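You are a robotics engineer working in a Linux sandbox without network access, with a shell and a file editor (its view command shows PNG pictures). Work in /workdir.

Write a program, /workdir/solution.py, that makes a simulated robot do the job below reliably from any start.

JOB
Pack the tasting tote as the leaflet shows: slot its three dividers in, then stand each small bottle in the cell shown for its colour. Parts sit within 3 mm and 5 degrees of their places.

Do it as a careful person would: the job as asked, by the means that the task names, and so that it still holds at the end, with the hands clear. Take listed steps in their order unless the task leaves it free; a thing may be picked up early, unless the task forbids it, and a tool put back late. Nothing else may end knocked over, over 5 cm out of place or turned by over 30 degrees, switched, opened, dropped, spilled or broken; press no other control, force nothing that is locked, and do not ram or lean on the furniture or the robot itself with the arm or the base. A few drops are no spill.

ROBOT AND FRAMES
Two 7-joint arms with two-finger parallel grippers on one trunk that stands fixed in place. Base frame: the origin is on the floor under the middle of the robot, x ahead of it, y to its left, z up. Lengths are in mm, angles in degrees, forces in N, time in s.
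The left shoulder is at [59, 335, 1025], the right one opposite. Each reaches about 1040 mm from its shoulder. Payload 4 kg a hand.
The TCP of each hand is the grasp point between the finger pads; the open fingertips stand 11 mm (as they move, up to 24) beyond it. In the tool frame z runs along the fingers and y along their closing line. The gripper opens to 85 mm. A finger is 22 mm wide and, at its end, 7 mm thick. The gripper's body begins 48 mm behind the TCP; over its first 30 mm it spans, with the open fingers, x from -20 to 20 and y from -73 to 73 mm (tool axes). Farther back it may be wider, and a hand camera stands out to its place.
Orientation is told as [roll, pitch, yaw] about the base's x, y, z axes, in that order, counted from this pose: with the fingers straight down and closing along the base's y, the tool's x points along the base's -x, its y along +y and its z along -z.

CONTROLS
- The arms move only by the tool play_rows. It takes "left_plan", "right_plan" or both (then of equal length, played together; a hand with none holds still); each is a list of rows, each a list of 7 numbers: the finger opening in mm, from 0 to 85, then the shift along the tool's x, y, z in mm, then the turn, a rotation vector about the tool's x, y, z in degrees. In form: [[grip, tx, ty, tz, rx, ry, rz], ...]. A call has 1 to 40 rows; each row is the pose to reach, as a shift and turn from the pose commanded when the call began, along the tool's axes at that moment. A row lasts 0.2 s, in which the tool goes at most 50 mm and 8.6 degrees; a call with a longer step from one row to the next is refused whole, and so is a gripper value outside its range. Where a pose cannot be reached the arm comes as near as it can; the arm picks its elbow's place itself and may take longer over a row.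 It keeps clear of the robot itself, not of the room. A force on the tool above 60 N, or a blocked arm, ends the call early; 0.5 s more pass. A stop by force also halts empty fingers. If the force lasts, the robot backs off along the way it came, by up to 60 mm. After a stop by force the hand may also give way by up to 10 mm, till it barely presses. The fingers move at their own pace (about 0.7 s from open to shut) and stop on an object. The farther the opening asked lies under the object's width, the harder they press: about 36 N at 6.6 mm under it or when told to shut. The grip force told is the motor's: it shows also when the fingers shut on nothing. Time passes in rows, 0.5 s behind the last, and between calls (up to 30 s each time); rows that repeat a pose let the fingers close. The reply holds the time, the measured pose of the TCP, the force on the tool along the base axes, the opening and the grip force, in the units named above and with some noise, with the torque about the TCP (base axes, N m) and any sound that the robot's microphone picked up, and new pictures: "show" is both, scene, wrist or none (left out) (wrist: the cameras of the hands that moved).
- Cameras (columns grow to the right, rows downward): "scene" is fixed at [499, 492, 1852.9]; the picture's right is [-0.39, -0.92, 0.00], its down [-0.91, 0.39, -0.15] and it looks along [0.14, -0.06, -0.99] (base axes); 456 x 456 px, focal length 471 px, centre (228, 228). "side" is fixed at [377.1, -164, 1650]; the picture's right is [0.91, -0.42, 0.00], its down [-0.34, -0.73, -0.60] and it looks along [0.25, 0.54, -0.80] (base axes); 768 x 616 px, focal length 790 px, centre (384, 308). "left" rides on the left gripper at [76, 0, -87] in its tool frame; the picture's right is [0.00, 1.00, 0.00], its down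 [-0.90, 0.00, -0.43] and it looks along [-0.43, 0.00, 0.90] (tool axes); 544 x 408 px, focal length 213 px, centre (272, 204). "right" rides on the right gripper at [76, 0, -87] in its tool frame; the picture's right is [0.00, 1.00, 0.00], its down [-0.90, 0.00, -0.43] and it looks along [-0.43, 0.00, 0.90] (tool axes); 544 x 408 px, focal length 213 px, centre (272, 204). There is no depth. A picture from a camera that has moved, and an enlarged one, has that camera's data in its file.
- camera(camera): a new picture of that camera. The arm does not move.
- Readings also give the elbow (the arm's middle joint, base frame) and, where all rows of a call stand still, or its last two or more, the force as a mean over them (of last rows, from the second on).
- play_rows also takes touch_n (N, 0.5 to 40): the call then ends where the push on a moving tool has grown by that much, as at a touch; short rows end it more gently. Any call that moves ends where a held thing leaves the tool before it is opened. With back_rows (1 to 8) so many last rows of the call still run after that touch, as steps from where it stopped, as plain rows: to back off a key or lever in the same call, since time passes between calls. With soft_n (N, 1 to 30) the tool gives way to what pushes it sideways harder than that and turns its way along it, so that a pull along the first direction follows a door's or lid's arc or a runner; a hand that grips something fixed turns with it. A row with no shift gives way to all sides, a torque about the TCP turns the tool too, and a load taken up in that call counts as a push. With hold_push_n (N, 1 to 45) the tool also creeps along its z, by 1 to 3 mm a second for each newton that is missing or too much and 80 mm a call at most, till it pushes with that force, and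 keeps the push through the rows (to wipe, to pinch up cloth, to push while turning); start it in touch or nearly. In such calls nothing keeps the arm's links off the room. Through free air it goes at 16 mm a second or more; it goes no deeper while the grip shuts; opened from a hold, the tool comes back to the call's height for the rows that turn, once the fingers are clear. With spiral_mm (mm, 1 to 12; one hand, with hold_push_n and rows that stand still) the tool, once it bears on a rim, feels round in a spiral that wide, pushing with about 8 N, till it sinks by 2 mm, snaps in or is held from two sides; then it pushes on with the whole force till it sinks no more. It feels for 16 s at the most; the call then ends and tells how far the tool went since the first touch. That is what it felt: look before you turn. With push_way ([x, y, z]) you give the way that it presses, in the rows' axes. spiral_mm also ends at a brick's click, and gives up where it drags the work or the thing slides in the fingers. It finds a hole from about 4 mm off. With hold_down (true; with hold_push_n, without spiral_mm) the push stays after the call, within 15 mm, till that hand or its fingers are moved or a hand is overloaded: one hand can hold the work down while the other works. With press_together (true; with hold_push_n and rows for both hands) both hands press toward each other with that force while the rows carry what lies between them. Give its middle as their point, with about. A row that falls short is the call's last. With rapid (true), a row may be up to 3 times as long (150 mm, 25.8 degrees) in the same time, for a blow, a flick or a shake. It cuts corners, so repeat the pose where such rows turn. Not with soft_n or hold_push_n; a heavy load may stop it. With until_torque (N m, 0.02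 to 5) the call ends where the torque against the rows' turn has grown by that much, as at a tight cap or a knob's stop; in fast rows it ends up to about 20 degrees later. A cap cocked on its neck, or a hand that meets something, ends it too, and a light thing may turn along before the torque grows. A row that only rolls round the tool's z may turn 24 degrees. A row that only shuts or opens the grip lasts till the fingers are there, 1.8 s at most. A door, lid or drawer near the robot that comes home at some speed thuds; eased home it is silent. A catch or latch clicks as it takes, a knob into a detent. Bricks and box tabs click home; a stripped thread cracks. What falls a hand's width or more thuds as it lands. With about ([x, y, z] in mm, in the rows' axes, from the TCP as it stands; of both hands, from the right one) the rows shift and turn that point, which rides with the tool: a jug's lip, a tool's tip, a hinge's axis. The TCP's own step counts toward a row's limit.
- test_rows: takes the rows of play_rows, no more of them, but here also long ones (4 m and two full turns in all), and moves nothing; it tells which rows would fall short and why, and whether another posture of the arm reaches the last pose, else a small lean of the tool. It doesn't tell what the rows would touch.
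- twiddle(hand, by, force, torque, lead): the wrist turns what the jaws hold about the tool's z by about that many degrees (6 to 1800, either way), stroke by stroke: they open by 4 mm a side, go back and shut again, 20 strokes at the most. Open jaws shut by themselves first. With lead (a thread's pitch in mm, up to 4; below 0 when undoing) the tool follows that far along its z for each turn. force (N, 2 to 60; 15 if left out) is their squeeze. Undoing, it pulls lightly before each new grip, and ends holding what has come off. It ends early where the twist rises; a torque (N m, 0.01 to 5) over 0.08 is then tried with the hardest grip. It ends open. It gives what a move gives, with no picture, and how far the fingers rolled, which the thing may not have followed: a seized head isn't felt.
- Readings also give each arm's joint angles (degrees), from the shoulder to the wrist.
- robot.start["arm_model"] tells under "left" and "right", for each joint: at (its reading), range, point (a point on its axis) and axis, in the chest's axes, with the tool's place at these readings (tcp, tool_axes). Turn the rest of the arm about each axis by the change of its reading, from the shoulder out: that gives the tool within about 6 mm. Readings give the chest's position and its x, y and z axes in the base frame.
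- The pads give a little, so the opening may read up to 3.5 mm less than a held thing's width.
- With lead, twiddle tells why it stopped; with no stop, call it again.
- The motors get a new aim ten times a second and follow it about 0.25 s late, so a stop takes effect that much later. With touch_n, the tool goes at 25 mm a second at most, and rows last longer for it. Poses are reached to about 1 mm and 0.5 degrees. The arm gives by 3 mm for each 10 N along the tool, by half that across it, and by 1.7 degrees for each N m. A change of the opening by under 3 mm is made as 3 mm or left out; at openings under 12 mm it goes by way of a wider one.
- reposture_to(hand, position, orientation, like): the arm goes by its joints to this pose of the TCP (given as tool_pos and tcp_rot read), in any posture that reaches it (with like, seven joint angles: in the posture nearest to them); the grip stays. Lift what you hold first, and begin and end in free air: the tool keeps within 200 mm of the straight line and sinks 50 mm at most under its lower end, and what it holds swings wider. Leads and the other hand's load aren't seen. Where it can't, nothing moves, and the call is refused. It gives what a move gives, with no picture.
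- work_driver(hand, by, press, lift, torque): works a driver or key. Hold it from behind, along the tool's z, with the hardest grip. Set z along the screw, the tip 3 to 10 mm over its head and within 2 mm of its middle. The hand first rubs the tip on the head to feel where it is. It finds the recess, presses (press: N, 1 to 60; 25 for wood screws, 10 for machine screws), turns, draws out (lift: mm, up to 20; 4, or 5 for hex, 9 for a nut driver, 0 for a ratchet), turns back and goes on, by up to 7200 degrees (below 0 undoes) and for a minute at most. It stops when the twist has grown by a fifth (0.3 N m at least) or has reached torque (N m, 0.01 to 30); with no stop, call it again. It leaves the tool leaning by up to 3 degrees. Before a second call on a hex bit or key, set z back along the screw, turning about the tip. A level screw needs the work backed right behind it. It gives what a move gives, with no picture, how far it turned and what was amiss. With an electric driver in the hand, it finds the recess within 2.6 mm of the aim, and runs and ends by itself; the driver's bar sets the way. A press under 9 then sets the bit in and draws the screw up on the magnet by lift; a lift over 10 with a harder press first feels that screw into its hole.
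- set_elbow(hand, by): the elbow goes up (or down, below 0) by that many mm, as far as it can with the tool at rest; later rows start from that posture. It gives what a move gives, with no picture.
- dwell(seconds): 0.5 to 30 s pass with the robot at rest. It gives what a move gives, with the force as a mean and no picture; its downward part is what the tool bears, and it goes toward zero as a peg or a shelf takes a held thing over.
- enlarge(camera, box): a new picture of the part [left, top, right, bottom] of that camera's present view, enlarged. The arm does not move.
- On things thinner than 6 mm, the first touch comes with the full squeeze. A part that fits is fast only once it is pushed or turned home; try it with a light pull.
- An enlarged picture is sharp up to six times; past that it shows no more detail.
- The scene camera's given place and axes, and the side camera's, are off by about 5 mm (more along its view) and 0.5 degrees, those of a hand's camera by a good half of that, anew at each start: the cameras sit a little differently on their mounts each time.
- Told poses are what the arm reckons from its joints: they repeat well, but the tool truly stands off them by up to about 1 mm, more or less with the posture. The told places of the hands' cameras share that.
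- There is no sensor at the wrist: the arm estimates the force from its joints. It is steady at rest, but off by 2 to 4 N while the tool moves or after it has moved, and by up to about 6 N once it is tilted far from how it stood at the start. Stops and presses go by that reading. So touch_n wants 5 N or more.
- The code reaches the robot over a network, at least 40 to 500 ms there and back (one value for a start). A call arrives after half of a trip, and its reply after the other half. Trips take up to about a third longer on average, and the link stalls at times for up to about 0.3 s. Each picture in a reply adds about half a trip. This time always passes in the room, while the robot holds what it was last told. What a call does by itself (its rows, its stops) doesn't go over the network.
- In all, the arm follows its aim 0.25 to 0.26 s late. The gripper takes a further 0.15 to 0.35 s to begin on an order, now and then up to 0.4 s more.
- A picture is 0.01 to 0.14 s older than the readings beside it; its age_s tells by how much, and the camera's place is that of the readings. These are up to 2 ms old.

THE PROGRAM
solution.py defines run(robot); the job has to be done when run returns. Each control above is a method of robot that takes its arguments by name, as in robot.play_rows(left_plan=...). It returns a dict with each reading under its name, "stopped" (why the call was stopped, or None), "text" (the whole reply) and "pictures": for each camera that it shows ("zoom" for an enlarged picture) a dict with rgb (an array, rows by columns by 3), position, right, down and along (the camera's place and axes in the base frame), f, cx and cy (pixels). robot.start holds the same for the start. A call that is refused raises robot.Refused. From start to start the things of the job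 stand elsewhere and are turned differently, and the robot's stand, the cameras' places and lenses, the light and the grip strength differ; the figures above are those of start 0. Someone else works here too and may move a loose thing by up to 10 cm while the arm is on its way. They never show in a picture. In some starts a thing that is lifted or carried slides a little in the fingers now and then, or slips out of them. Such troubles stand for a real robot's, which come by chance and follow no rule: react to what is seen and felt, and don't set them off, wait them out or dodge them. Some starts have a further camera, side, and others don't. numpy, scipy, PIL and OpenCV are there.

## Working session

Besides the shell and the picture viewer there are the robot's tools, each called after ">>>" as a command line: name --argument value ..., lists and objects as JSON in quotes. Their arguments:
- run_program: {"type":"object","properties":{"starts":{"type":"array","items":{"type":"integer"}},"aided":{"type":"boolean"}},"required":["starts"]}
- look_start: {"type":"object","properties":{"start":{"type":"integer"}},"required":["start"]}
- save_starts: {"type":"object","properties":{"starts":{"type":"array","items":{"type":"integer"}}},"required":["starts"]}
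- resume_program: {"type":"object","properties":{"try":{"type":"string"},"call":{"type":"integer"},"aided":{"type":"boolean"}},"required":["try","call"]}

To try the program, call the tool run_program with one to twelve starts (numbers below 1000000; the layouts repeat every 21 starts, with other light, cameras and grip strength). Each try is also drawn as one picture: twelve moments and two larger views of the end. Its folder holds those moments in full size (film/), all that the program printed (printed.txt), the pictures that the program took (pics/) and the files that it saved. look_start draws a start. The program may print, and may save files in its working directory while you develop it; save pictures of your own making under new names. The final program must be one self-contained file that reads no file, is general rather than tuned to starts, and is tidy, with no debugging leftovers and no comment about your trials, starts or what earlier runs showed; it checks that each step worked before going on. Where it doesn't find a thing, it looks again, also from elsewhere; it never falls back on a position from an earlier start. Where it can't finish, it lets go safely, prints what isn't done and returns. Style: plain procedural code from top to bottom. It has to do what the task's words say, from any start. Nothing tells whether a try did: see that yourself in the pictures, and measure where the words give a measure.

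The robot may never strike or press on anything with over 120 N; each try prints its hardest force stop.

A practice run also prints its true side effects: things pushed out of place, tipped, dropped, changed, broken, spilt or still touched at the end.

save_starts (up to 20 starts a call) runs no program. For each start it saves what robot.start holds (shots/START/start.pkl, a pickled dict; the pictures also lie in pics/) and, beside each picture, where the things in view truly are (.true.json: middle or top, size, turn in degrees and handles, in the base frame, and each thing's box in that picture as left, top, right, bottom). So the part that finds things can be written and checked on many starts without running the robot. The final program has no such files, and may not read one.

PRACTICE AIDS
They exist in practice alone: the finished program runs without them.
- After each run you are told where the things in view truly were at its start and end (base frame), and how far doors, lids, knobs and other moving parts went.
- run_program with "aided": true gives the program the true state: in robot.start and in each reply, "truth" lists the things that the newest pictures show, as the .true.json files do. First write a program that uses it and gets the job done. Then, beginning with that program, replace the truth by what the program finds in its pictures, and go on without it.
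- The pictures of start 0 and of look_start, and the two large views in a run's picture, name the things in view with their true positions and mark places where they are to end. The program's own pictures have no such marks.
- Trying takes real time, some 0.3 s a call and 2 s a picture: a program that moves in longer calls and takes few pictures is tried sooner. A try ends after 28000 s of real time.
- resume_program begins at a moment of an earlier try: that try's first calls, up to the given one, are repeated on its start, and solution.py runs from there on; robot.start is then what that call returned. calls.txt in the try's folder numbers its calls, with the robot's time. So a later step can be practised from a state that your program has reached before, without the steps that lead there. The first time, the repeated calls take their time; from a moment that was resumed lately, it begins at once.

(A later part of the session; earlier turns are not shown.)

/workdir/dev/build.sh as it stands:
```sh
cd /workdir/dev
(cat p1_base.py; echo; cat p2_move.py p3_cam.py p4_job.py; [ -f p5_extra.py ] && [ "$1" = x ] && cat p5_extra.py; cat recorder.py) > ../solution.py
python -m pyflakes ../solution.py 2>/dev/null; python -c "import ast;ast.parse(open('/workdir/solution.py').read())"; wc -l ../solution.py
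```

```bash
cd /workdir; cat dev/p4_job.py
```

```text
# ---------------------------------------------------------------- looking round

def find(w, views, thing):
    """Search for a thing that stands on the table, near its last place if it has one. Returns (score, pose)."""
    step = 7 if thing.kind == "bottle" else 12
    xs, ys = np.arange(*X_RANGE, step), np.arange(*Y_RANGE, step)
    yaws = {"bottle": [0], "tote": range(0, 180, 12), "stand": range(0, 360, 15)}[thing.kind]
    if thing.pose is not None:
        xs, ys = xs[abs(xs - thing.pose[0, 3]) < 130], ys[abs(ys - thing.pose[1, 3]) < 130]
        yaws = [0] if thing.kind == "bottle" else heading(thing.pose) + np.arange(-36, 37, 12)
    spread = (4, 4, 0, 0, 0, 0) if thing.kind == "bottle" else (6, 6, 0, 0, 0, 5)
    poses = pose_grid(xs, ys, TABLE, yaws)
    for solid in solids_of(neighbours(w, thing)):
        poses = poses[gaps(poses[:, :, 3] * (1, 1, 1, EXTENT[thing.kind][1] - 12), solid) > 0]
    screen(w, views, thing)
    return search(views, marks(w, thing), poses, spread)


def follow(w, views):
    """Find again whatever no longer stands on the table where it stood."""
    for thing in known(w):
        if thing.on is None and not fallen(thing):
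            score, pose = find(w, views, thing)
            present = likeness(views, marks(w, thing), thing.pose[None])[0]
            if score > max(0.65, present + 0.15):
                trace("moved", thing, present, score, offset(thing.pose, pose))
                thing.pose = pose


def loose_marks(w, part):
    """Marks for a part that may lie any way, counted from a spot that shows its paint, and that spot's pose."""
    groups = marks(w, part)
    anchor = groups[0][0].mean(0)
    if part.kind == "bottle":
        groups[1:] = [(np.vstack([ring(9, 130, 4), ring(16, 110, 4), ring(18, 9)]), ["dark"]),
                      (np.vstack([ring(20, 32), ring(20, 88)]), [part.colour, "paper"]),
                      (ring(24, 170), [name for name in PAINTS if name != part.colour])]
    return [(points - anchor, names) for points, names in groups], frame(*anchor)


def loose_guesses(w, views, part):
    """Rough poses for a part that may lie any way: it is turned about the spots that show its paint."""
    groups, anchor = loose_marks(w, part)
    poses = np.vstack([pose_grid(np.arange(*X_RANGE, 10), np.arange(*Y_RANGE, 10), TABLE + z, [0])
                       for z in range(3, 200, 10)])
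    poses = poses[np.argsort(likeness(views, [(ring(5, 0, 3), groups[0][1])], poses))[-1200:]].repeat(100, 0)
    poses[:, :3, :3] = Rotation.random(len(poses), np.random.default_rng(0)).as_matrix()
    heights = poses[:, 2, :3] @ (part_balls(part.kind)[::5, :3] - anchor[:3, 3]).T + poses[:, 2, 3:]
    poses = poses[heights.min(1) > TABLE - 10]
    poses = poses[np.argsort(likeness(views, groups, poses))[-16:]]
    found = sorted((climb(views, groups, pose, np.full(6, 10)) for pose in poses), key=lambda f: -f[0])
    turns = [0] if part.kind == "bottle" else [0, 90, 180, 270]
    return [pose @ nudge([0, 0, 0, 0, turn, 0]) @ np.linalg.inv(anchor) for _, pose in found[:3] for turn in turns]


def fit_loose(w, views, part, pose):
    """Fit a part that may lie any way, by its colours and then by its edges. Returns a merit of up to 2."""
    groups, anchor = loose_marks(w, part)
    part.on, part.pose = None, climb(views, groups, pose @ anchor, np.full(6, 5))[1] @ np.linalg.inv(anchor)
    for _ in range(4):
        share = adjust(part, edge_matches(w, views, part, [part]), np.full(6, 2.0))
    return share + likeness(views, groups, (part.pose @ anchor)[None])[0]


def locate(w, views, part, least):
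    """Search for a part in the seats, in the stand, on the table and wherever it may have fallen."""
    part.on = part.pose = None
    rests = [(w.tote, other.seat) for other in w.parts if other.kind == part.kind]
    rests += [(None, find(w, views, part)[1])] if part.kind == "bottle" else [(w.stand, slot) for slot in stand_slots()]
    screen(w, views, part)
    found = []
    for part.on, part.pose in rests:
        colour = likeness(views, marks(w, part), where(part)[None])[0]
        if colour > 0.5:
            share = measure(w, views, part, (3, 3, 0, 0, 0, 0) if part.kind == "bottle" else (12, 1, 0, 2, 0, 0))
            found.append((colour + share + 0.1, part.on, part.pose))
    for pose in loose_guesses(w, views, part):
        merit = fit_loose(w, views, part, pose)
        found.append((merit + 0.03 * part.pose[2, 2], None, part.pose))
    merit, part.on, part.pose = max(found, key=lambda f: f[0])
    trace("located", part, merit, getattr(part.on, "name", None), where(part)[:3, 3], where(part)[2, 2], np.array([f[0] for f in found]))
    if merit < least:
        part.on = part.pose = None
    return part.pose is not None


def look_round(w, lookouts):
    """Pictures of the whole table, from the left hand at each lookout (x, y, lean)."""
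    views = []
    for x, y, lean in lookouts:
        travel(w, hand_pose((x, y, 1150), 0, lean))
        views.append(look(w, w.left))
    return views + [look(w, w.right, WORK_AREA)]


def read_leaflet(view):
    """The two rows of colours in the leaflet's plan, back row first, or None if they are not all in view."""
    dark = (paint(view, ["dark"]) > 0.5).astype(np.uint8)
    contours, tree = cv2.findContours(dark, cv2.RETR_CCOMP, cv2.CHAIN_APPROX_NONE)
    discs = {colour: [] for colour in COLOURS}
    for k, contour in enumerate(contours):
        (u, v), radius = cv2.minEnclosingCircle(contour)
        if tree[0, k, 3] >= 0 and radius > 3 and cv2.contourArea(contour) > 1.5 * radius ** 2:
            spot = ring(radius / 3, 0)[None, :, :2] + (u, v)
            shares = [sample(paint(view, [colour]), spot).mean() for colour in COLOURS]
            if max(shares) > 0.5:
                discs[COLOURS[np.argmax(shares)]].append((u, v, COLOURS[np.argmax(shares)]))
    grid = np.array([(1, across, down) for down in range(2) for across in range(3)])
    for chosen in product(*discs.values()):
        chosen = sorted(chosen, key=lambda disc: disc[0])
        pairs = [sorted(chosen[k:k + 2], key=lambda disc: disc[1]) for k in (0, 2, 4)]
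        rows = list(zip(*pairs))
        pixels = np.array([disc[:2] for row in rows for disc in row])
        fit = np.linalg.lstsq(grid, pixels, rcond=None)[0]
        if np.abs(grid @ fit - pixels).max() < 0.15 * np.linalg.det(fit[1:]) / np.linalg.norm(fit[1]):
            return [[disc[2] for disc in row] for row in rows]
    return None


def label_side(w, views):
    """-1 or 1: the long wall of the tote, along its y, that bears the label. 0 if neither wall is seen."""
    vote = 0.0
    for view, side in product(views, (-1, 1)):
        points = apply(w.tote.pose, [(x, side * (TOTE_Y + 1), z) for x in range(-40, 41, 10) for z in (40, 44, 48)])
        eye, (pixels, _) = eye_pose(view)[:3, 3], project(view, points)
        seen = inside(view, pixels) & ~hidden(eye, points, surroundings(w), view.fingers)
        if seen.any():
            height = np.linalg.norm(pixels[2] - pixels[0])
            vote += side * height * seen.mean() * (0.35 - sample(paint(view, ["wood"]), pixels[None, seen]).mean())
    return int(np.sign(vote)) if abs(vote) > 0.3 else 0


def calibrate(w):
    """Learn how both cameras sit on their hands, from the tote seen from several sides. Returns the views."""
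    radial = bearing(SHOULDER, w.tote.pose[:3, 3])
    views, matches = [], []
    for turn in (70, 0, -70):
        travel(w, frame(*w.tote.pose[:2, 3], 0, radial + turn) @ hand_pose((-170, 0, SAFE_HEIGHT), 0, 35))
        views.append(look(w, w.left, bounds(w.tote, 30)))
        rough = w.tote.pose
        if measure(w, views[-1:], w.tote, (12, 12, 7, 0, 0, 3)) < 0.6:
            w.tote.pose = rough
            return None
        matches += edge_matches(w, views[-1:], w.tote, [w.tote])
        w.tote.pose = frame(*w.tote.pose[:2, 3], TABLE, heading(w.tote.pose))
    w.left.mount, before = np.eye(4), w.left.mount
    if adjust(w.tote, matches, (8, 8, 0.5, 0, 0, 4), [w.left]) < 0.7:
        w.left.mount = before
        return None
    views.append(look(w, w.right, bounds(w.tote, 30)))
    known = w.tote.pose
    share = measure(w, views[-1:], w.tote, (9, 9, 7, 0, 0, 1))
    matches = edge_matches(w, views[-1:], w.tote, [w.tote])
    w.tote.pose = known
    return views if share > 0.5 and adjust(w.tote, matches, np.zeros(6), [w.right]) > 0.6 else None


def survey(w):
    """Find all things, read the leaflet, and give each part its seat."""
    views = []
    for hand in (w.right, w.left):
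        get_ready(w, hand)
    missing = [w.tote, w.stand] + [part for part in w.parts if part.kind == "bottle"]
    for lookouts in LOOKOUTS:
        views += look_round(w, lookouts)
        for view in views[1], views[3]:
            balance(view)
        for thing in missing:
            score, pose = find(w, views, thing)
            thing.pose = pose if score > 0.58 else None
            trace("found", thing, score)
        missing = [thing for thing in missing if thing.pose is None]
        if not missing:
            break
    else:
        raise Trouble("not found: " + ", ".join(thing.name for thing in missing))

    for y in (180, 330, 50, 480):
        travel(w, hand_pose((660, y, 1110), 0, 42))
        rows = read_leaflet(look(w, w.left, [(x, y + side, z) for x, z in ((880, 750), (1100, 900))
                                             for side in (-200, 200)]))
        if rows:
            break
    else:
        raise Trouble("the plan on the leaflet cannot be read")

    for _ in range(3):
        views = calibrate(w)
        side = label_side(w, views) if views else 0
        if side:
            break
        follow(w, look_round(w, LOOKOUTS[0]))
    else:
        raise Trouble("the tote and its label cannot be made out")
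    if side > 0:
        w.tote.pose = w.tote.pose @ frame(yaw=180)

    def farthest_first(seats):
        return sorted(seats, key=lambda seat: -np.linalg.norm((w.tote.pose @ seat[0])[:2, 3] - SHOULDER[:2]))

    shorts = farthest_first([(frame(s * PITCH / 2, 0, TOTE_FLOOR, 90), None) for s in (-1, 1)])
    for part, (seat, _) in zip(w.parts, shorts + [(frame(z=TOTE_FLOOR), None)]):
        part.seat = seat
    bottles = {part.colour: part for part in w.parts[3:]}
    del w.parts[3:]
    for r, row in enumerate(rows):
        cells = [(frame((c - 1) * PITCH, (0.5 - r) * PITCH, TOTE_FLOOR), colour) for c, colour in enumerate(row)]
        for seat, colour in farthest_first(cells):
            bottles[colour].seat = seat
            w.parts.append(bottles[colour])


# ---------------------------------------------------------------- handling the parts

def measure_standing(w, views, part):
    """Measure a part that waits to be taken, and first what it stands in. Returns whether it is there."""
    if fallen(part):
        share = measure(w, views, part, (2, 2, 2, 1, 1, 1))
        trace("standing", part, share)
        return share > 0.3
    base = part.on or part
    before = base.pose
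    pieces = [base] + [p for p in w.parts if p.on is base is w.stand]
    share = measure(w, views, base, (8, 8, 0, 0, 0, 3) if part.on else (10, 10, 0, 0, 0, 0), pieces)
    trace("standing", part, share)
    if share < 0.45:
        base.pose = before
        return False
    if part.on:
        before = part.pose
        if measure(w, views, part, (3, 3, 0, 0, 0, 0) if part.kind == "bottle" else (1, 0.5, 0, 2.5, 0, 0)) < 0.6:
            part.pose = before
    return True


def hold(w, part, pose):
    """Note that the left fingers now hold a part that has this pose."""
    middle = np.linalg.inv(pose) @ w.left.pose[:, 3]
    w.grip.pose = np.linalg.inv(w.left.pose) @ pose @ frame(*middle[:3])
    part.on, part.pose = w.grip, frame(-middle[0], 0, -middle[2])


def holding(w, part):
    low, high = (20, 53) if part.kind == "bottle" else (1.5, 7)
    return low < w.left.width < high


def measure_held(w, views, part):
    """Measure how a part hangs in the fingers. Returns how far it has slid down since last seen."""
    spread = (3, 1.5, 6, 0, 3, 0 if part.kind == "bottle" else 0.6)
    before = best = w.grip.pose
    most = 0.45
    for slide in (0, 11, 22):
        w.grip.pose = before @ frame(z=-slide)
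        share = measure(w, views, w.grip, spread, [part])
        if abs(offset(before, w.grip.pose)[4]) > 2.5:
            share = measure(w, views, w.grip, spread, [part])
        if share > most:
            best, most = w.grip.pose, share + 0.05
        if share > 0.7:
            break
    w.grip.pose = best
    trace("held", part, most - 0.05, offset(before, best))
    return -offset(before, best)[2]


def approach(w, part):
    """Take the left hand above a part, and look whether anything has been moved. Returns the plan."""
    for _ in range(4):
        plan = plan_part(w, part)
        if plan is None and part.kind != "bottle" and not fallen(part):
            pull_tote(w)
        elif plan is None:
            break
        else:
            travel(w, plan.take[-1])
            planned = where(part)
            views = [look(w, w.left), look(w, w.right, WORK_AREA)]
            follow(w, views)
            if np.linalg.norm(where(part)[:3, 3] - planned[:3, 3]) < 12:
                return (plan_part(w, part) or plan) if measure_standing(w, views[:1], part) else None
    raise Trouble(f"there is no way to take the {part.name} and set it in")


def take(w, part, plan):
    """Look closely at a part, grip it and lift it. Returns whether it hangs well in the fingers."""
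    way = plan.take[0] @ np.linalg.inv(plan.grasp)
    must_move(w, plan.take[:1:-1], plan.opening if plan.lift > 40 else max(plan.opening, 36))
    if not measure_standing(w, [look(w, w.left, bounds(part.on or part, 20))], part):
        return False
    way = nearest_way(part.kind, where(part), way)
    if part.on is w.stand:
        top = apply(way, plan.grasp[:3, 3])
        way = frame(*top, heading(way)) @ frame(*-plan.grasp[:3, 3])
    goal = way @ plan.grasp
    must_move(w, [withdrawn(goal, 40)], plan.opening)
    if move(w, [goal], plan.opening, 5, touch_n=9) and w.left.pose[2, 3] > goal[2, 3] + 4:
        trace("descent blocked", part)
        return False
    set_grip(w, 0)
    if not holding(w, part):
        trace("no grip", part)
        set_grip(w, plan.opening)
        return False
    hold(w, part, way)
    if move(w, [withdrawn(w.left.aim, plan.lift - 10)], 0, 10) or not holding(w, part):
        return False
    return measure_held(w, [look(w, hand, bounds(part, 20)) for hand in (w.left, w.right)], part) < 12


def set_down(w, part, plan):
    """Carry the held bottle to just above the spot that is planned for it on the table."""
    for height in (HEADROOM + 10, HEADROOM):
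        above = within_reach(raised(plan.goal, height) @ np.linalg.inv(w.grip.pose @ part.pose))
        if move(w, carry_path(w, part, w.left.aim, above), 0, 25) or not holding(w, part):
            return
        measure_held(w, [look(w, hand, bounds(part, 20)) for hand in (w.left, w.right)], part)


def hover_pose(w, part, seat):
    """The tool's pose with the part above its seat, a divider turned so that the right camera sees its face."""
    in_hand = w.grip.pose @ part.pose
    obstacles = surroundings(w, without=part)
    balls = np.vstack([hand_balls(w.left.width), placed(in_hand, part_balls(part.kind))])
    sight = bearing(w.right.pose[:3, 3], seat[:3, 3])
    best, least = None, np.inf
    for turns in ([0],) if part.kind == "bottle" else ((0, 15, 30, 45), (-15, -30, -45)):
        for turn in turns:
            above = raised(seat, entry_height(part.kind) - 8 + HEADROOM) @ frame(yaw=turn) @ np.linalg.inv(in_hand)
            pose = within_reach(above)
            if turn and clearance(placed(pose, balls), obstacles) < 12:
                break
            cost = (max(0, 45 - abs(wrap(heading(pose) - sight, 180))) + strain(pose) + 0.1 * abs(turn)
                    + 0.3 * np.linalg.norm(pose[:3, 3] - above[:3, 3]))
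            if cost < least:
                best, least = pose, cost
    return best


def measure_tote(w, part):
    """Look at the tote and a part in or over it with both cameras, and measure the tote. Returns the views."""
    around = np.vstack([bounds(w.tote, 14), bounds(part, 8)])
    views = [look(w, w.left, around), look(w, w.right, around)]
    before = w.tote.pose
    share = measure(w, views, w.tote, (6, 6, 0, 0, 0, 3))
    trace("tote", part, share)
    if share < 0.65:
        w.tote.pose = before
        follow(w, [look(w, w.left), look(w, w.right, WORK_AREA)])
        around = np.vstack([bounds(w.tote, 25), bounds(part, 8)])
        views = [look(w, w.left, around), look(w, w.right, around)]
        if measure(w, views, w.tote, (16, 16, 0, 0, 0, 7)) < 0.55:
            raise Trouble("the tote cannot be made out")
    adjust(w.tote, edge_matches(w, views, w.tote, [w.tote]), (1, 1, 0, 0, 0, 0.5), [w.right], 0.2)
    return views


def put(w, part, plan):
    """Carry the held part to its seat, lower it in and let go. Returns False if it is lost on the way."""
    way = plan.goal
    for dither in DITHER:
        seat = nearest_way(part.kind, w.tote.pose @ part.seat, way)
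        if move(w, carry_path(w, part, w.left.aim, hover_pose(w, part, seat)), 0, 35) or not holding(w, part):
            return False
        views = measure_tote(w, part)
        planned, seat = seat, nearest_way(part.kind, w.tote.pose @ part.seat, way)
        if np.linalg.norm(seat[:3, 3] - planned[:3, 3]) > 10:
            continue
        measure_held(w, views, part)
        goal = seat @ frame(*dither) @ np.linalg.inv(w.grip.pose @ part.pose)
        entry = entry_height(part.kind)
        above = within_reach(raised(goal, max(entry, w.left.aim[2, 3] - goal[2, 3])))
        if move(w, [above, raised(goal, entry)], 0, 15) or not holding(w, part):
            return False
        trace("entry", part, offset(raised(goal, entry), w.left.pose), offset(raised(seat, entry), where(part)))
        stopped = move(w, [raised(goal, -3)], 0, 5, touch_n=8)
        if not holding(w, part):
            return False
        gap = w.left.pose[2, 3] - goal[2, 3]
        trace("inserted", part, gap, stopped)
        if gap < 9:
            set_grip(w, OPENING[part.kind])
            part.on, part.pose = w.tote, part.seat
            must_move(w, [within_reach(raised(w.left.aim, 45))], OPENING[part.kind], 20)
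            return True
        if move(w, [raised(w.left.aim, entry - gap)], 0, 10) or not holding(w, part):
            return False
    raise Trouble(f"the {part.name} does not go in")


def seated(w, part):
    """Look whether a part stands well in its seat."""
    travel(w, raised(w.left.aim, max(0, SAFE_HEIGHT + 20 - w.left.aim[2, 3])))
    views = measure_tote(w, part)
    share = measure(w, views, part, (3, 3, 12, 0, 0, 0) if part.kind == "bottle" else (1, 1, 12, 1, 0, 0))
    error = offset(part.seat, part.pose)
    trace("seated", part, share, error)
    if share < 0.4 or error[2] > 2.5 or np.linalg.norm(error[:2]) > 2.6:
        return False
    part.pose = part.seat
    return True


def pull_tote(w):
    """Take the tote by its wall and draw it a little nearer."""
    rim = [frame(x, s * (TOTE_Y - TOTE_WALL / 2), TOTE_Z) for x in (-PITCH, 0, PITCH) for s in (-1, 1)]
    rim += [frame(s * (TOTE_X - TOTE_WALL / 2), y * PITCH, TOTE_Z, 90) for y in (-0.5, 0.5) for s in (-1, 1)]
    cost, poses = best_column("tote", [w.tote.pose @ place for place in rim], hand_pose((0, 0, -2), 0, 10),
                              OPENING["tote"], 40, surroundings(w))
    outline = np.insert(apply(w.tote.pose, border(rectangle(TOTE_X, TOTE_Y, 20), 12)), 3, 0, axis=1)
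    others = solids_of(neighbours(w, w.tote))
    towards = bearing(w.tote.pose[:3, 3], SHOULDER)
    shifts = [frame(*frame(yaw=towards + turn)[:2, 0] * 30) for turn in (0, -25, 25, -50, 50)]
    shifts = [shift for shift in shifts if clearance(placed(shift, outline), others) > 3]
    if cost == np.inf or not shifts:
        raise Trouble("the tote stands too far away and cannot be drawn nearer")
    travel(w, poses[-1])
    must_move(w, poses[:1:-1], OPENING["tote"])
    if not move(w, poses[:1], OPENING["tote"], 5, touch_n=9) and abs(set_grip(w, 0) - TOTE_WALL) < 4:
        move(w, [shifts[0] @ w.left.aim], 0, 5, touch_n=20)
        w.tote.pose = frame(*(w.left.pose - poses[0])[:2, 3]) @ w.tote.pose
    set_grip(w, OPENING["tote"])
    rise(w, OPENING["tote"])
    measure_tote(w, w.tote)


def let_go(w):
    """Set down what the left hand holds, and lift the hand clear."""
    if any(part.on is w.grip and holding(w, part) for part in w.parts):
        move(w, [raised(w.left.aim, TABLE + 25 - w.left.aim[2, 3])], 0, 5, touch_n=7)
        set_grip(w, w.left.width + 14)
    rise(w, w.left.width)


def find_again(w, part):
    """Look round for a part, and for whatever else has been pushed or knocked over."""
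    part.on = part.pose = None
    views = []
    for lookouts, least in zip(LOOKOUTS, (1.55, 1.2)):
        views += look_round(w, lookouts)
        follow(w, views)
        if locate(w, views, part, least):
            break
    else:
        raise Trouble(f"the {part.name} is lost")
    for other in w.parts:
        screen(w, views, other)
        if other.on is None and likeness(views, marks(w, other), other.pose[None])[0] < 0.55:
            locate(w, views, other, 1.2)


def pack(w, part):
    """Bring one part to its seat, starting afresh whenever a step fails."""
    for _ in range(7):
        if part.pose is not None:
            plan = approach(w, part)
            if plan and take(w, part, plan):
                if np.linalg.norm(offset(w.tote.pose @ part.seat, plan.goal)[:3]) > 50:
                    set_down(w, part, plan)
                elif put(w, part, plan) and seated(w, part):
                    return
        let_go(w)
        find_again(w, part)
        if part.on is w.tote and np.linalg.norm(offset(part.seat, part.pose)[:3]) < 10:
            travel(w, hand_pose(apply(where(part), (0, 0, 0)) * (1, 1, 0) + (-90, 0, SAFE_HEIGHT), 0, 25))
            if seated(w, part):
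                return
    raise Trouble(f"the {part.name} does not stay in the fingers or in its seat")


def new_thing(name, kind, on=None, pose=None, colour=None):
    return SimpleNamespace(name=name, kind=kind, on=on, pose=pose, colour=colour, seat=None, play=1.0)


def run(robot):
    w = SimpleNamespace(robot=robot, tote=new_thing("tote", "tote"), stand=new_thing("divider stand", "stand"))
    w.left, w.right = (SimpleNamespace(name=name, on=None, mount=np.eye(4)) for name in ("left", "right"))
    note(w, robot.start)
    for hand in (w.left, w.right):
        hand.aim = hand.pose
        hand.camera = np.linalg.inv(hand.pose) @ camera_pose(robot.start["pictures"][hand.name])
    w.grip = new_thing("grip", None, on=w.left)
    w.parts = [new_thing(kind + " divider", kind, w.stand, slot)
               for kind, slot in zip(("short", "short", "long"), stand_slots())]
    w.parts += [new_thing(colour + " bottle", "bottle", colour=colour) for colour in COLOURS]
    done = 0
    try:
        survey(w)
        for part in w.parts:
            pack(w, part)
            done += 1
        print("The tote is packed.")
    except (Trouble, robot.Refused) as trouble:
        print(f"Stopped, because {trouble}. Not packed: {', '.join(part.name for part in w.parts[done:])}.")
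    let_go(w)
```

```bash
cd /workdir; cat dev/recorder.py dev/p5_extra.py dev/score.py dev/tr.py dev/ed.py dev/mkres.py
```

```text
import inspect as _inspect, pickle as _pickle, traceback as _tb
_TRACE = []
_REC = []
def _snap(w):
    out = {}
    for k, t in enumerate([w.tote, w.stand] + w.parts):
        out[(t.name, k if t.kind == 'short' else 0)] = (None if t.pose is None or (t.on is not None and t.on.pose is None) else where(t), getattr(t.on, 'name', None), t.seat)
    return dict(things=out, mounts=(w.left.mount, w.right.mount), gains=(getattr(w.left, 'gain', None), getattr(w.right, 'gain', None)))
def trace(label, part, *values):
    w = _inspect.stack(0)[1].frame.f_locals.get('w')
    _TRACE.append(dict(call=len(_REC[0].log) - 1, label=label, part=getattr(part, 'name', None), values=values, world=_snap(w) if w else None))
class _Recorder:
    def __init__(self, robot):
        self._r = robot; self.Refused = robot.Refused; self.start = robot.start; self.log = []; self.last = robot.start
        self._add('start', {}, robot.start, '')
    def _add(self, name, kw, reply, tag):
        r = dict(reply)
        if 'pictures' in r:
            r['pictures'] = {k: {**p, 'rgb': cv2.imencode('.png', np.ascontiguousarray(p['rgb']))[1]} for k, p in r['pictures'].items()}
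        self.log.append(dict(name=name, kw=kw, r=r, tag=tag))
    def save(self):
        _pickle.dump(self.log, open('rec.pkl', 'wb')); _pickle.dump(_TRACE, open('trace.pkl', 'wb'))
    def __getattr__(self, name):
        f = getattr(self._r, name)
        def call(**kw):
            tag = '<'.join(fr.function for fr in _inspect.stack(0)[1:6])
            reply = f(**kw); self.last = reply
            self._add(name, kw, reply, tag)
            return reply
        return call
_run = run
def run(robot):
    rec = _Recorder(robot); _REC.append(rec)
    try:
        _run(rec)
    except Exception:
        print(_tb.format_exc()[-330:])
    finally:
        rec.save()


import zlib as _zlib
_SEED = {}
_real_move = move
def move(w, path, grip, speed=40.0, hand=None, **options):
    import inspect
    caller = inspect.stack(0)[1]
    if caller.function == 'put' and speed == 35:
        if not _SEED:
            rng = np.random.default_rng(_zlib.crc32(w.robot.start['pictures']['scene']['rgb'].tobytes()))
            _SEED.update(n=int(rng.choice(DROP_PARTS)), t=rng.uniform(0.1, 1.35))
        part = caller.frame.f_locals['part']
        if w.parts[_SEED['n']] is part and 'done' not in _SEED:
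            _SEED['done'] = 1
            k = int(_SEED['t'] * len(path))
            trace('DROP', part, _SEED['t'])
            if k >= len(path):
                _real_move(w, path, grip, speed)
                _real_move(w, [w.left.aim], w.left.width + 6, speed)
            else:
                real = w.robot
                class P:
                    def play_rows(s, left_plan):
                        j = max(0, int(_SEED['t'] * (len(left_plan) - 2)) - 1)
                        return real.play_rows(left_plan=[[w.left.width + 6 if i >= j else 0.0] + r[1:] for i, r in enumerate(left_plan)])
                w.robot = P()
                try: _real_move(w, path, grip, speed)
                finally: w.robot = real
            set_grip(w, 0)
            return None
    return _real_move(w, path, grip, speed, hand, **options)
DROP_PARTS = [3, 3, 4, 4, 5, 6, 7, 8]
"""score aided dev runs from recorded truth; usage: score.py run..."""
from replay import *
PLAN=[['purple','green','red'],['yellow','blue','orange']]
def known_truth(L):
    known={}; out=[]
    for e in L:
        T=e['r'].get('truth',[])
        for n in {t['name'] for t in T}:
            ts=[t for t in T if t['name']==n]
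            if n=='short divider' and len(ts)==1 and len(known.get(n,[]))==2:
                ts=ts+[max(known[n],key=lambda k:np.linalg.norm(np.array(k['centre'])-ts[0]['centre']))]
            known[n]=ts
        out.append([t for ts in known.values() for t in ts])
    return out
def judge(T):
    P=tpose([t for t in T if 'tote' in t['name']][0])@frame(y=.5); worst=0; bad=[]
    for t in T:
        c=apply(np.linalg.inv(P),t['centre']); a=0
        if t['name']=='short divider': e=c-(np.sign(c[0])*28.5,0,58); a=wrap(t['yaw']-heading(P)-90,180)
        elif t['name']=='long divider': e=c-(0,0,69); a=wrap(t['yaw']-heading(P),180)
        elif 'bottle' in t['name']:
            col=NAMES[t['name'].split()[1]]; r=int(col in PLAN[1]); e=c-((PLAN[r].index(col)-1)*57,28.5-57*r,100.3)
        else: continue
        n=np.linalg.norm(e)
        if n>3 or abs(a)>5 or t['tilt']>5: bad.append((t['name'],e.round(1).tolist(),t['tilt']))
        else: worst=max(worst,n)
    return worst,bad
if __name__=='__main__':
  for d in runs(*map(int,sys.argv[1:])):
    L=pickle.load(open(d+'/rec.pkl','rb')); TR=pickle.load(open(d+'/trace.pkl','rb')); K=known_truth(L)
    out=d.split('start')[1]
    if K[-1]:
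        worst,bad=judge(K[-1]); out+=f' worst {worst:.1f} '+(f'BAD {len(bad)} {bad[0]}' if bad else 'ok')
    for lab in ('standing','tote','held','seated'):
        v=[t['values'][0] for t in TR if t['label']==lab]
        if v: out+=f' {lab[:4]} {min(v):.2f}'
    out+=' slid '+str([round(-t['values'][1][2]) for t in TR if t['label']=='held' and abs(t['values'][1][2])>2])
    print(out)
    for t in TR:
        if t['label'] not in('standing','tote','held','seated','inserted','found','entry','moved') or (t['label']=='inserted' and abs(t['values'][0])>2.5) or (t['label']=='moved' and np.linalg.norm(t['values'][2][:2])>15) or (t['label']=='seated' and np.abs(t['values'][1][:3]).max()>2.5):
            print('    ',t['call'],t['label'],t['part'],*[round(float(v),2) if isinstance(v,(float,np.floating)) else v.round(1) if isinstance(v,np.ndarray) else str(v)[:18] for v in t['values']])
    for i,e in enumerate(L):
        st=e['r'].get('stopped')
        if st and 'touch' not in st and 'force on the tool changed' not in st: print('    ',i,'STOP',st[:70],e['tag'].split('<')[1:3],e['r'].get('left_tool_pos'))
import pickle,sys,glob,numpy as np
np.set_printoptions(suppress=True,precision=1,linewidth=160)
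d=glob.glob(f'/workdir/runs/{int(sys.argv[1]):03d}_start{sys.argv[2]}')[0]
for t in pickle.load(open(d+'/trace.pkl','rb')):
    if len(sys.argv)>3 and not any(k in t['label'] or k in (t['part'] or '') for k in sys.argv[3:]): continue
    print(t['call'],t['label'],t['part'],*[round(float(v),2) if isinstance(v,(float,np.floating)) else v for v in t['values']])
def sub(f,a,b,cnt=1):
    s=open(f).read(); assert s.count(a)>=1,(f,a); open(f,'w').write(s.replace(a,b,cnt))
def cut(f,a,b,new=''):
    s=open(f).read(); i=s.index(a); j=len(s) if b is None else s.index(b,i); open(f,'w').write(s[:i]+new+s[j:])
"""mkres.py run:start[:call] ... -> builds solution.py that resumes from those moments"""
from snap import *
import base64,subprocess
S={}
for a in sys.argv[1:]:
    a=list(map(int,a.split(':'))); n,s=a[:2]; L,w,views,TR=load_run(n,s)
    call=a[2] if len(a)>2 else [i for i,e in enumerate(L) if ('find_again' in e['tag'] or 'let_go' in e['tag']) and not ('find_again' in L[i-1]['tag'] or 'let_go' in L[i-1]['tag'] or L[i-1]['tag'].startswith('look<look<look_round'))][-1]-1
    snapw=[t for t in TR if t['call']<=call][-1]['world']
    P=L[0]['r']['pictures']
    S[round(L[call]['r']['time'],1)]=dict(world=snapw,cams=(w.left.camera,w.right.camera),first={h:dict(f=P[h]['f'],cx=P[h]['cx'],cy=P[h]['cy'],shape=P[h]['rgb'].shape) for h in('left','right')},pos=L[call]['r']['left_tool_pos'])
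    print(f'{n:03d}_start{s}',call,L[call]['r']['time'])
subprocess.run('sh build.sh',shell=True)
src=open('../solution.py').read()
hook='''
import base64 as _b64, pickle as _pk
_S = _pk.loads(_b64.b64decode(%r))
def survey(w):
    s = _S[min(_S, key=lambda t: abs(t - w.robot.start['time']))]
    w.parts = []; lost = None
    for (name, k), (pose, on, seat) in s['world']['things'].items():
        if name == 'tote': w.tote.pose = pose; continue
        if name == 'divider stand': w.stand.pose = pose; continue
        kind = 'bottle' if 'bottle' in name else name.split()[0]
        t = new_thing(name, kind, colour=name.split()[0] if kind == 'bottle' else None); t.seat = seat
        t.on = {'tote': w.tote, 'divider stand': w.stand}.get(on); t.pose = pose if t.on is None else np.linalg.inv(t.on.pose) @ pose
        if on == 'grip': t.pose = None
        w.parts.append(t)
    w.left.mount, w.right.mount = s['world']['mounts']; w.left.gain, w.right.gain = s['world']['gains']
    w.left.camera, w.right.camera = s['cams']
    w.robot.start['pictures'] = {h: dict(p, rgb=np.zeros(p['shape'], np.uint8)) for h, p in s['first'].items()}
    for part in [p for p in w.parts if p.on is not w.tote][:1]:
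        pack(w, part)
    raise Trouble('done')
''' % base64.b64encode(pickle.dumps(S)).decode()
src=src.replace('hand.camera = np.linalg.inv(hand.pose) @ camera_pose(robot.start["pictures"][hand.name])','pass').replace('\nimport inspect as _inspect',hook+'\nimport inspect as _inspect')
open('../solution.py','w').write(src)
```

```bash
cd /workdir; sh dev/build.sh; df -h . | tail -1; du -sh runs; free -m
```

```text
1407 ../solution.py
/dev/vda        252G  5.8G   76G   8% /
3.3G	runs
               total        used        free      shared  buff/cache   available
Mem:            3984         395        3173          13         647        3589
Swap:              0           0           0
```

>>> run_program --starts '[81]' --aided true

```text
start 81: the program ran to its end; ended at 360 s after 218 calls; force stops 0; side effects: none; picture: runs/027_start81/film.png
truly, at the start (base frame, mm): tasting tote middle [605.0, 335.0, 784.0], turned -106.0 degrees; short divider middle [648.0, 550.0, 798.0], turned 8.0 degrees; short divider middle [654.0, 506.0, 798.0], turned 8.0 degrees; long divider middle [642.0, 595.0, 809.0], turned 8.0 degrees; small elderberry bottle middle [611.0, -42.0, 832.0], turned 8.0 degrees; small gooseberry bottle middle [627.0, 34.0, 832.0], turned -14.0 degrees; small raspberry bottle middle [813.0, 78.0, 832.0], turned -103.0 degrees; small dandelion bottle middle [823.0, 284.0, 832.0], turned -10.0 degrees; small blueberry bottle middle [570.0, 153.0, 832.0], turned -135.0 degrees; small rosehip bottle middle [696.0, 139.0, 832.0], turned -130.0 degrees
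truly, at the end (base frame, mm): tasting tote middle [605.0, 335.0, 784.0], turned -106.0 degrees; short divider middle [597.0, 307.0, 798.0], turned -16.0 degrees; short divider middle [614.0, 362.0, 798.0], turned -16.0 degrees; long divider middle [606.0, 335.0, 809.0], turned 74.0 degrees; small elderberry bottle middle [648.0, 381.0, 840.0], turned 36.0 degrees; small gooseberry bottle middle [632.0, 326.0, 840.0], turned 14.0 degrees; small raspberry bottle middle [616.0, 272.0, 840.0], turned -89.0 degrees; small dandelion bottle middle [595.0, 398.0, 840.0], turned -11.0 degrees; small blueberry bottle middle [578.0, 342.0, 840.0], turned -121.0 degrees; small rosehip bottle middle [562.0, 287.0, 840.0], turned -101.0 degrees; divider stand middle [648.0, 554.0, 754.0], turned -82.0 degrees
The tote is packed.
```

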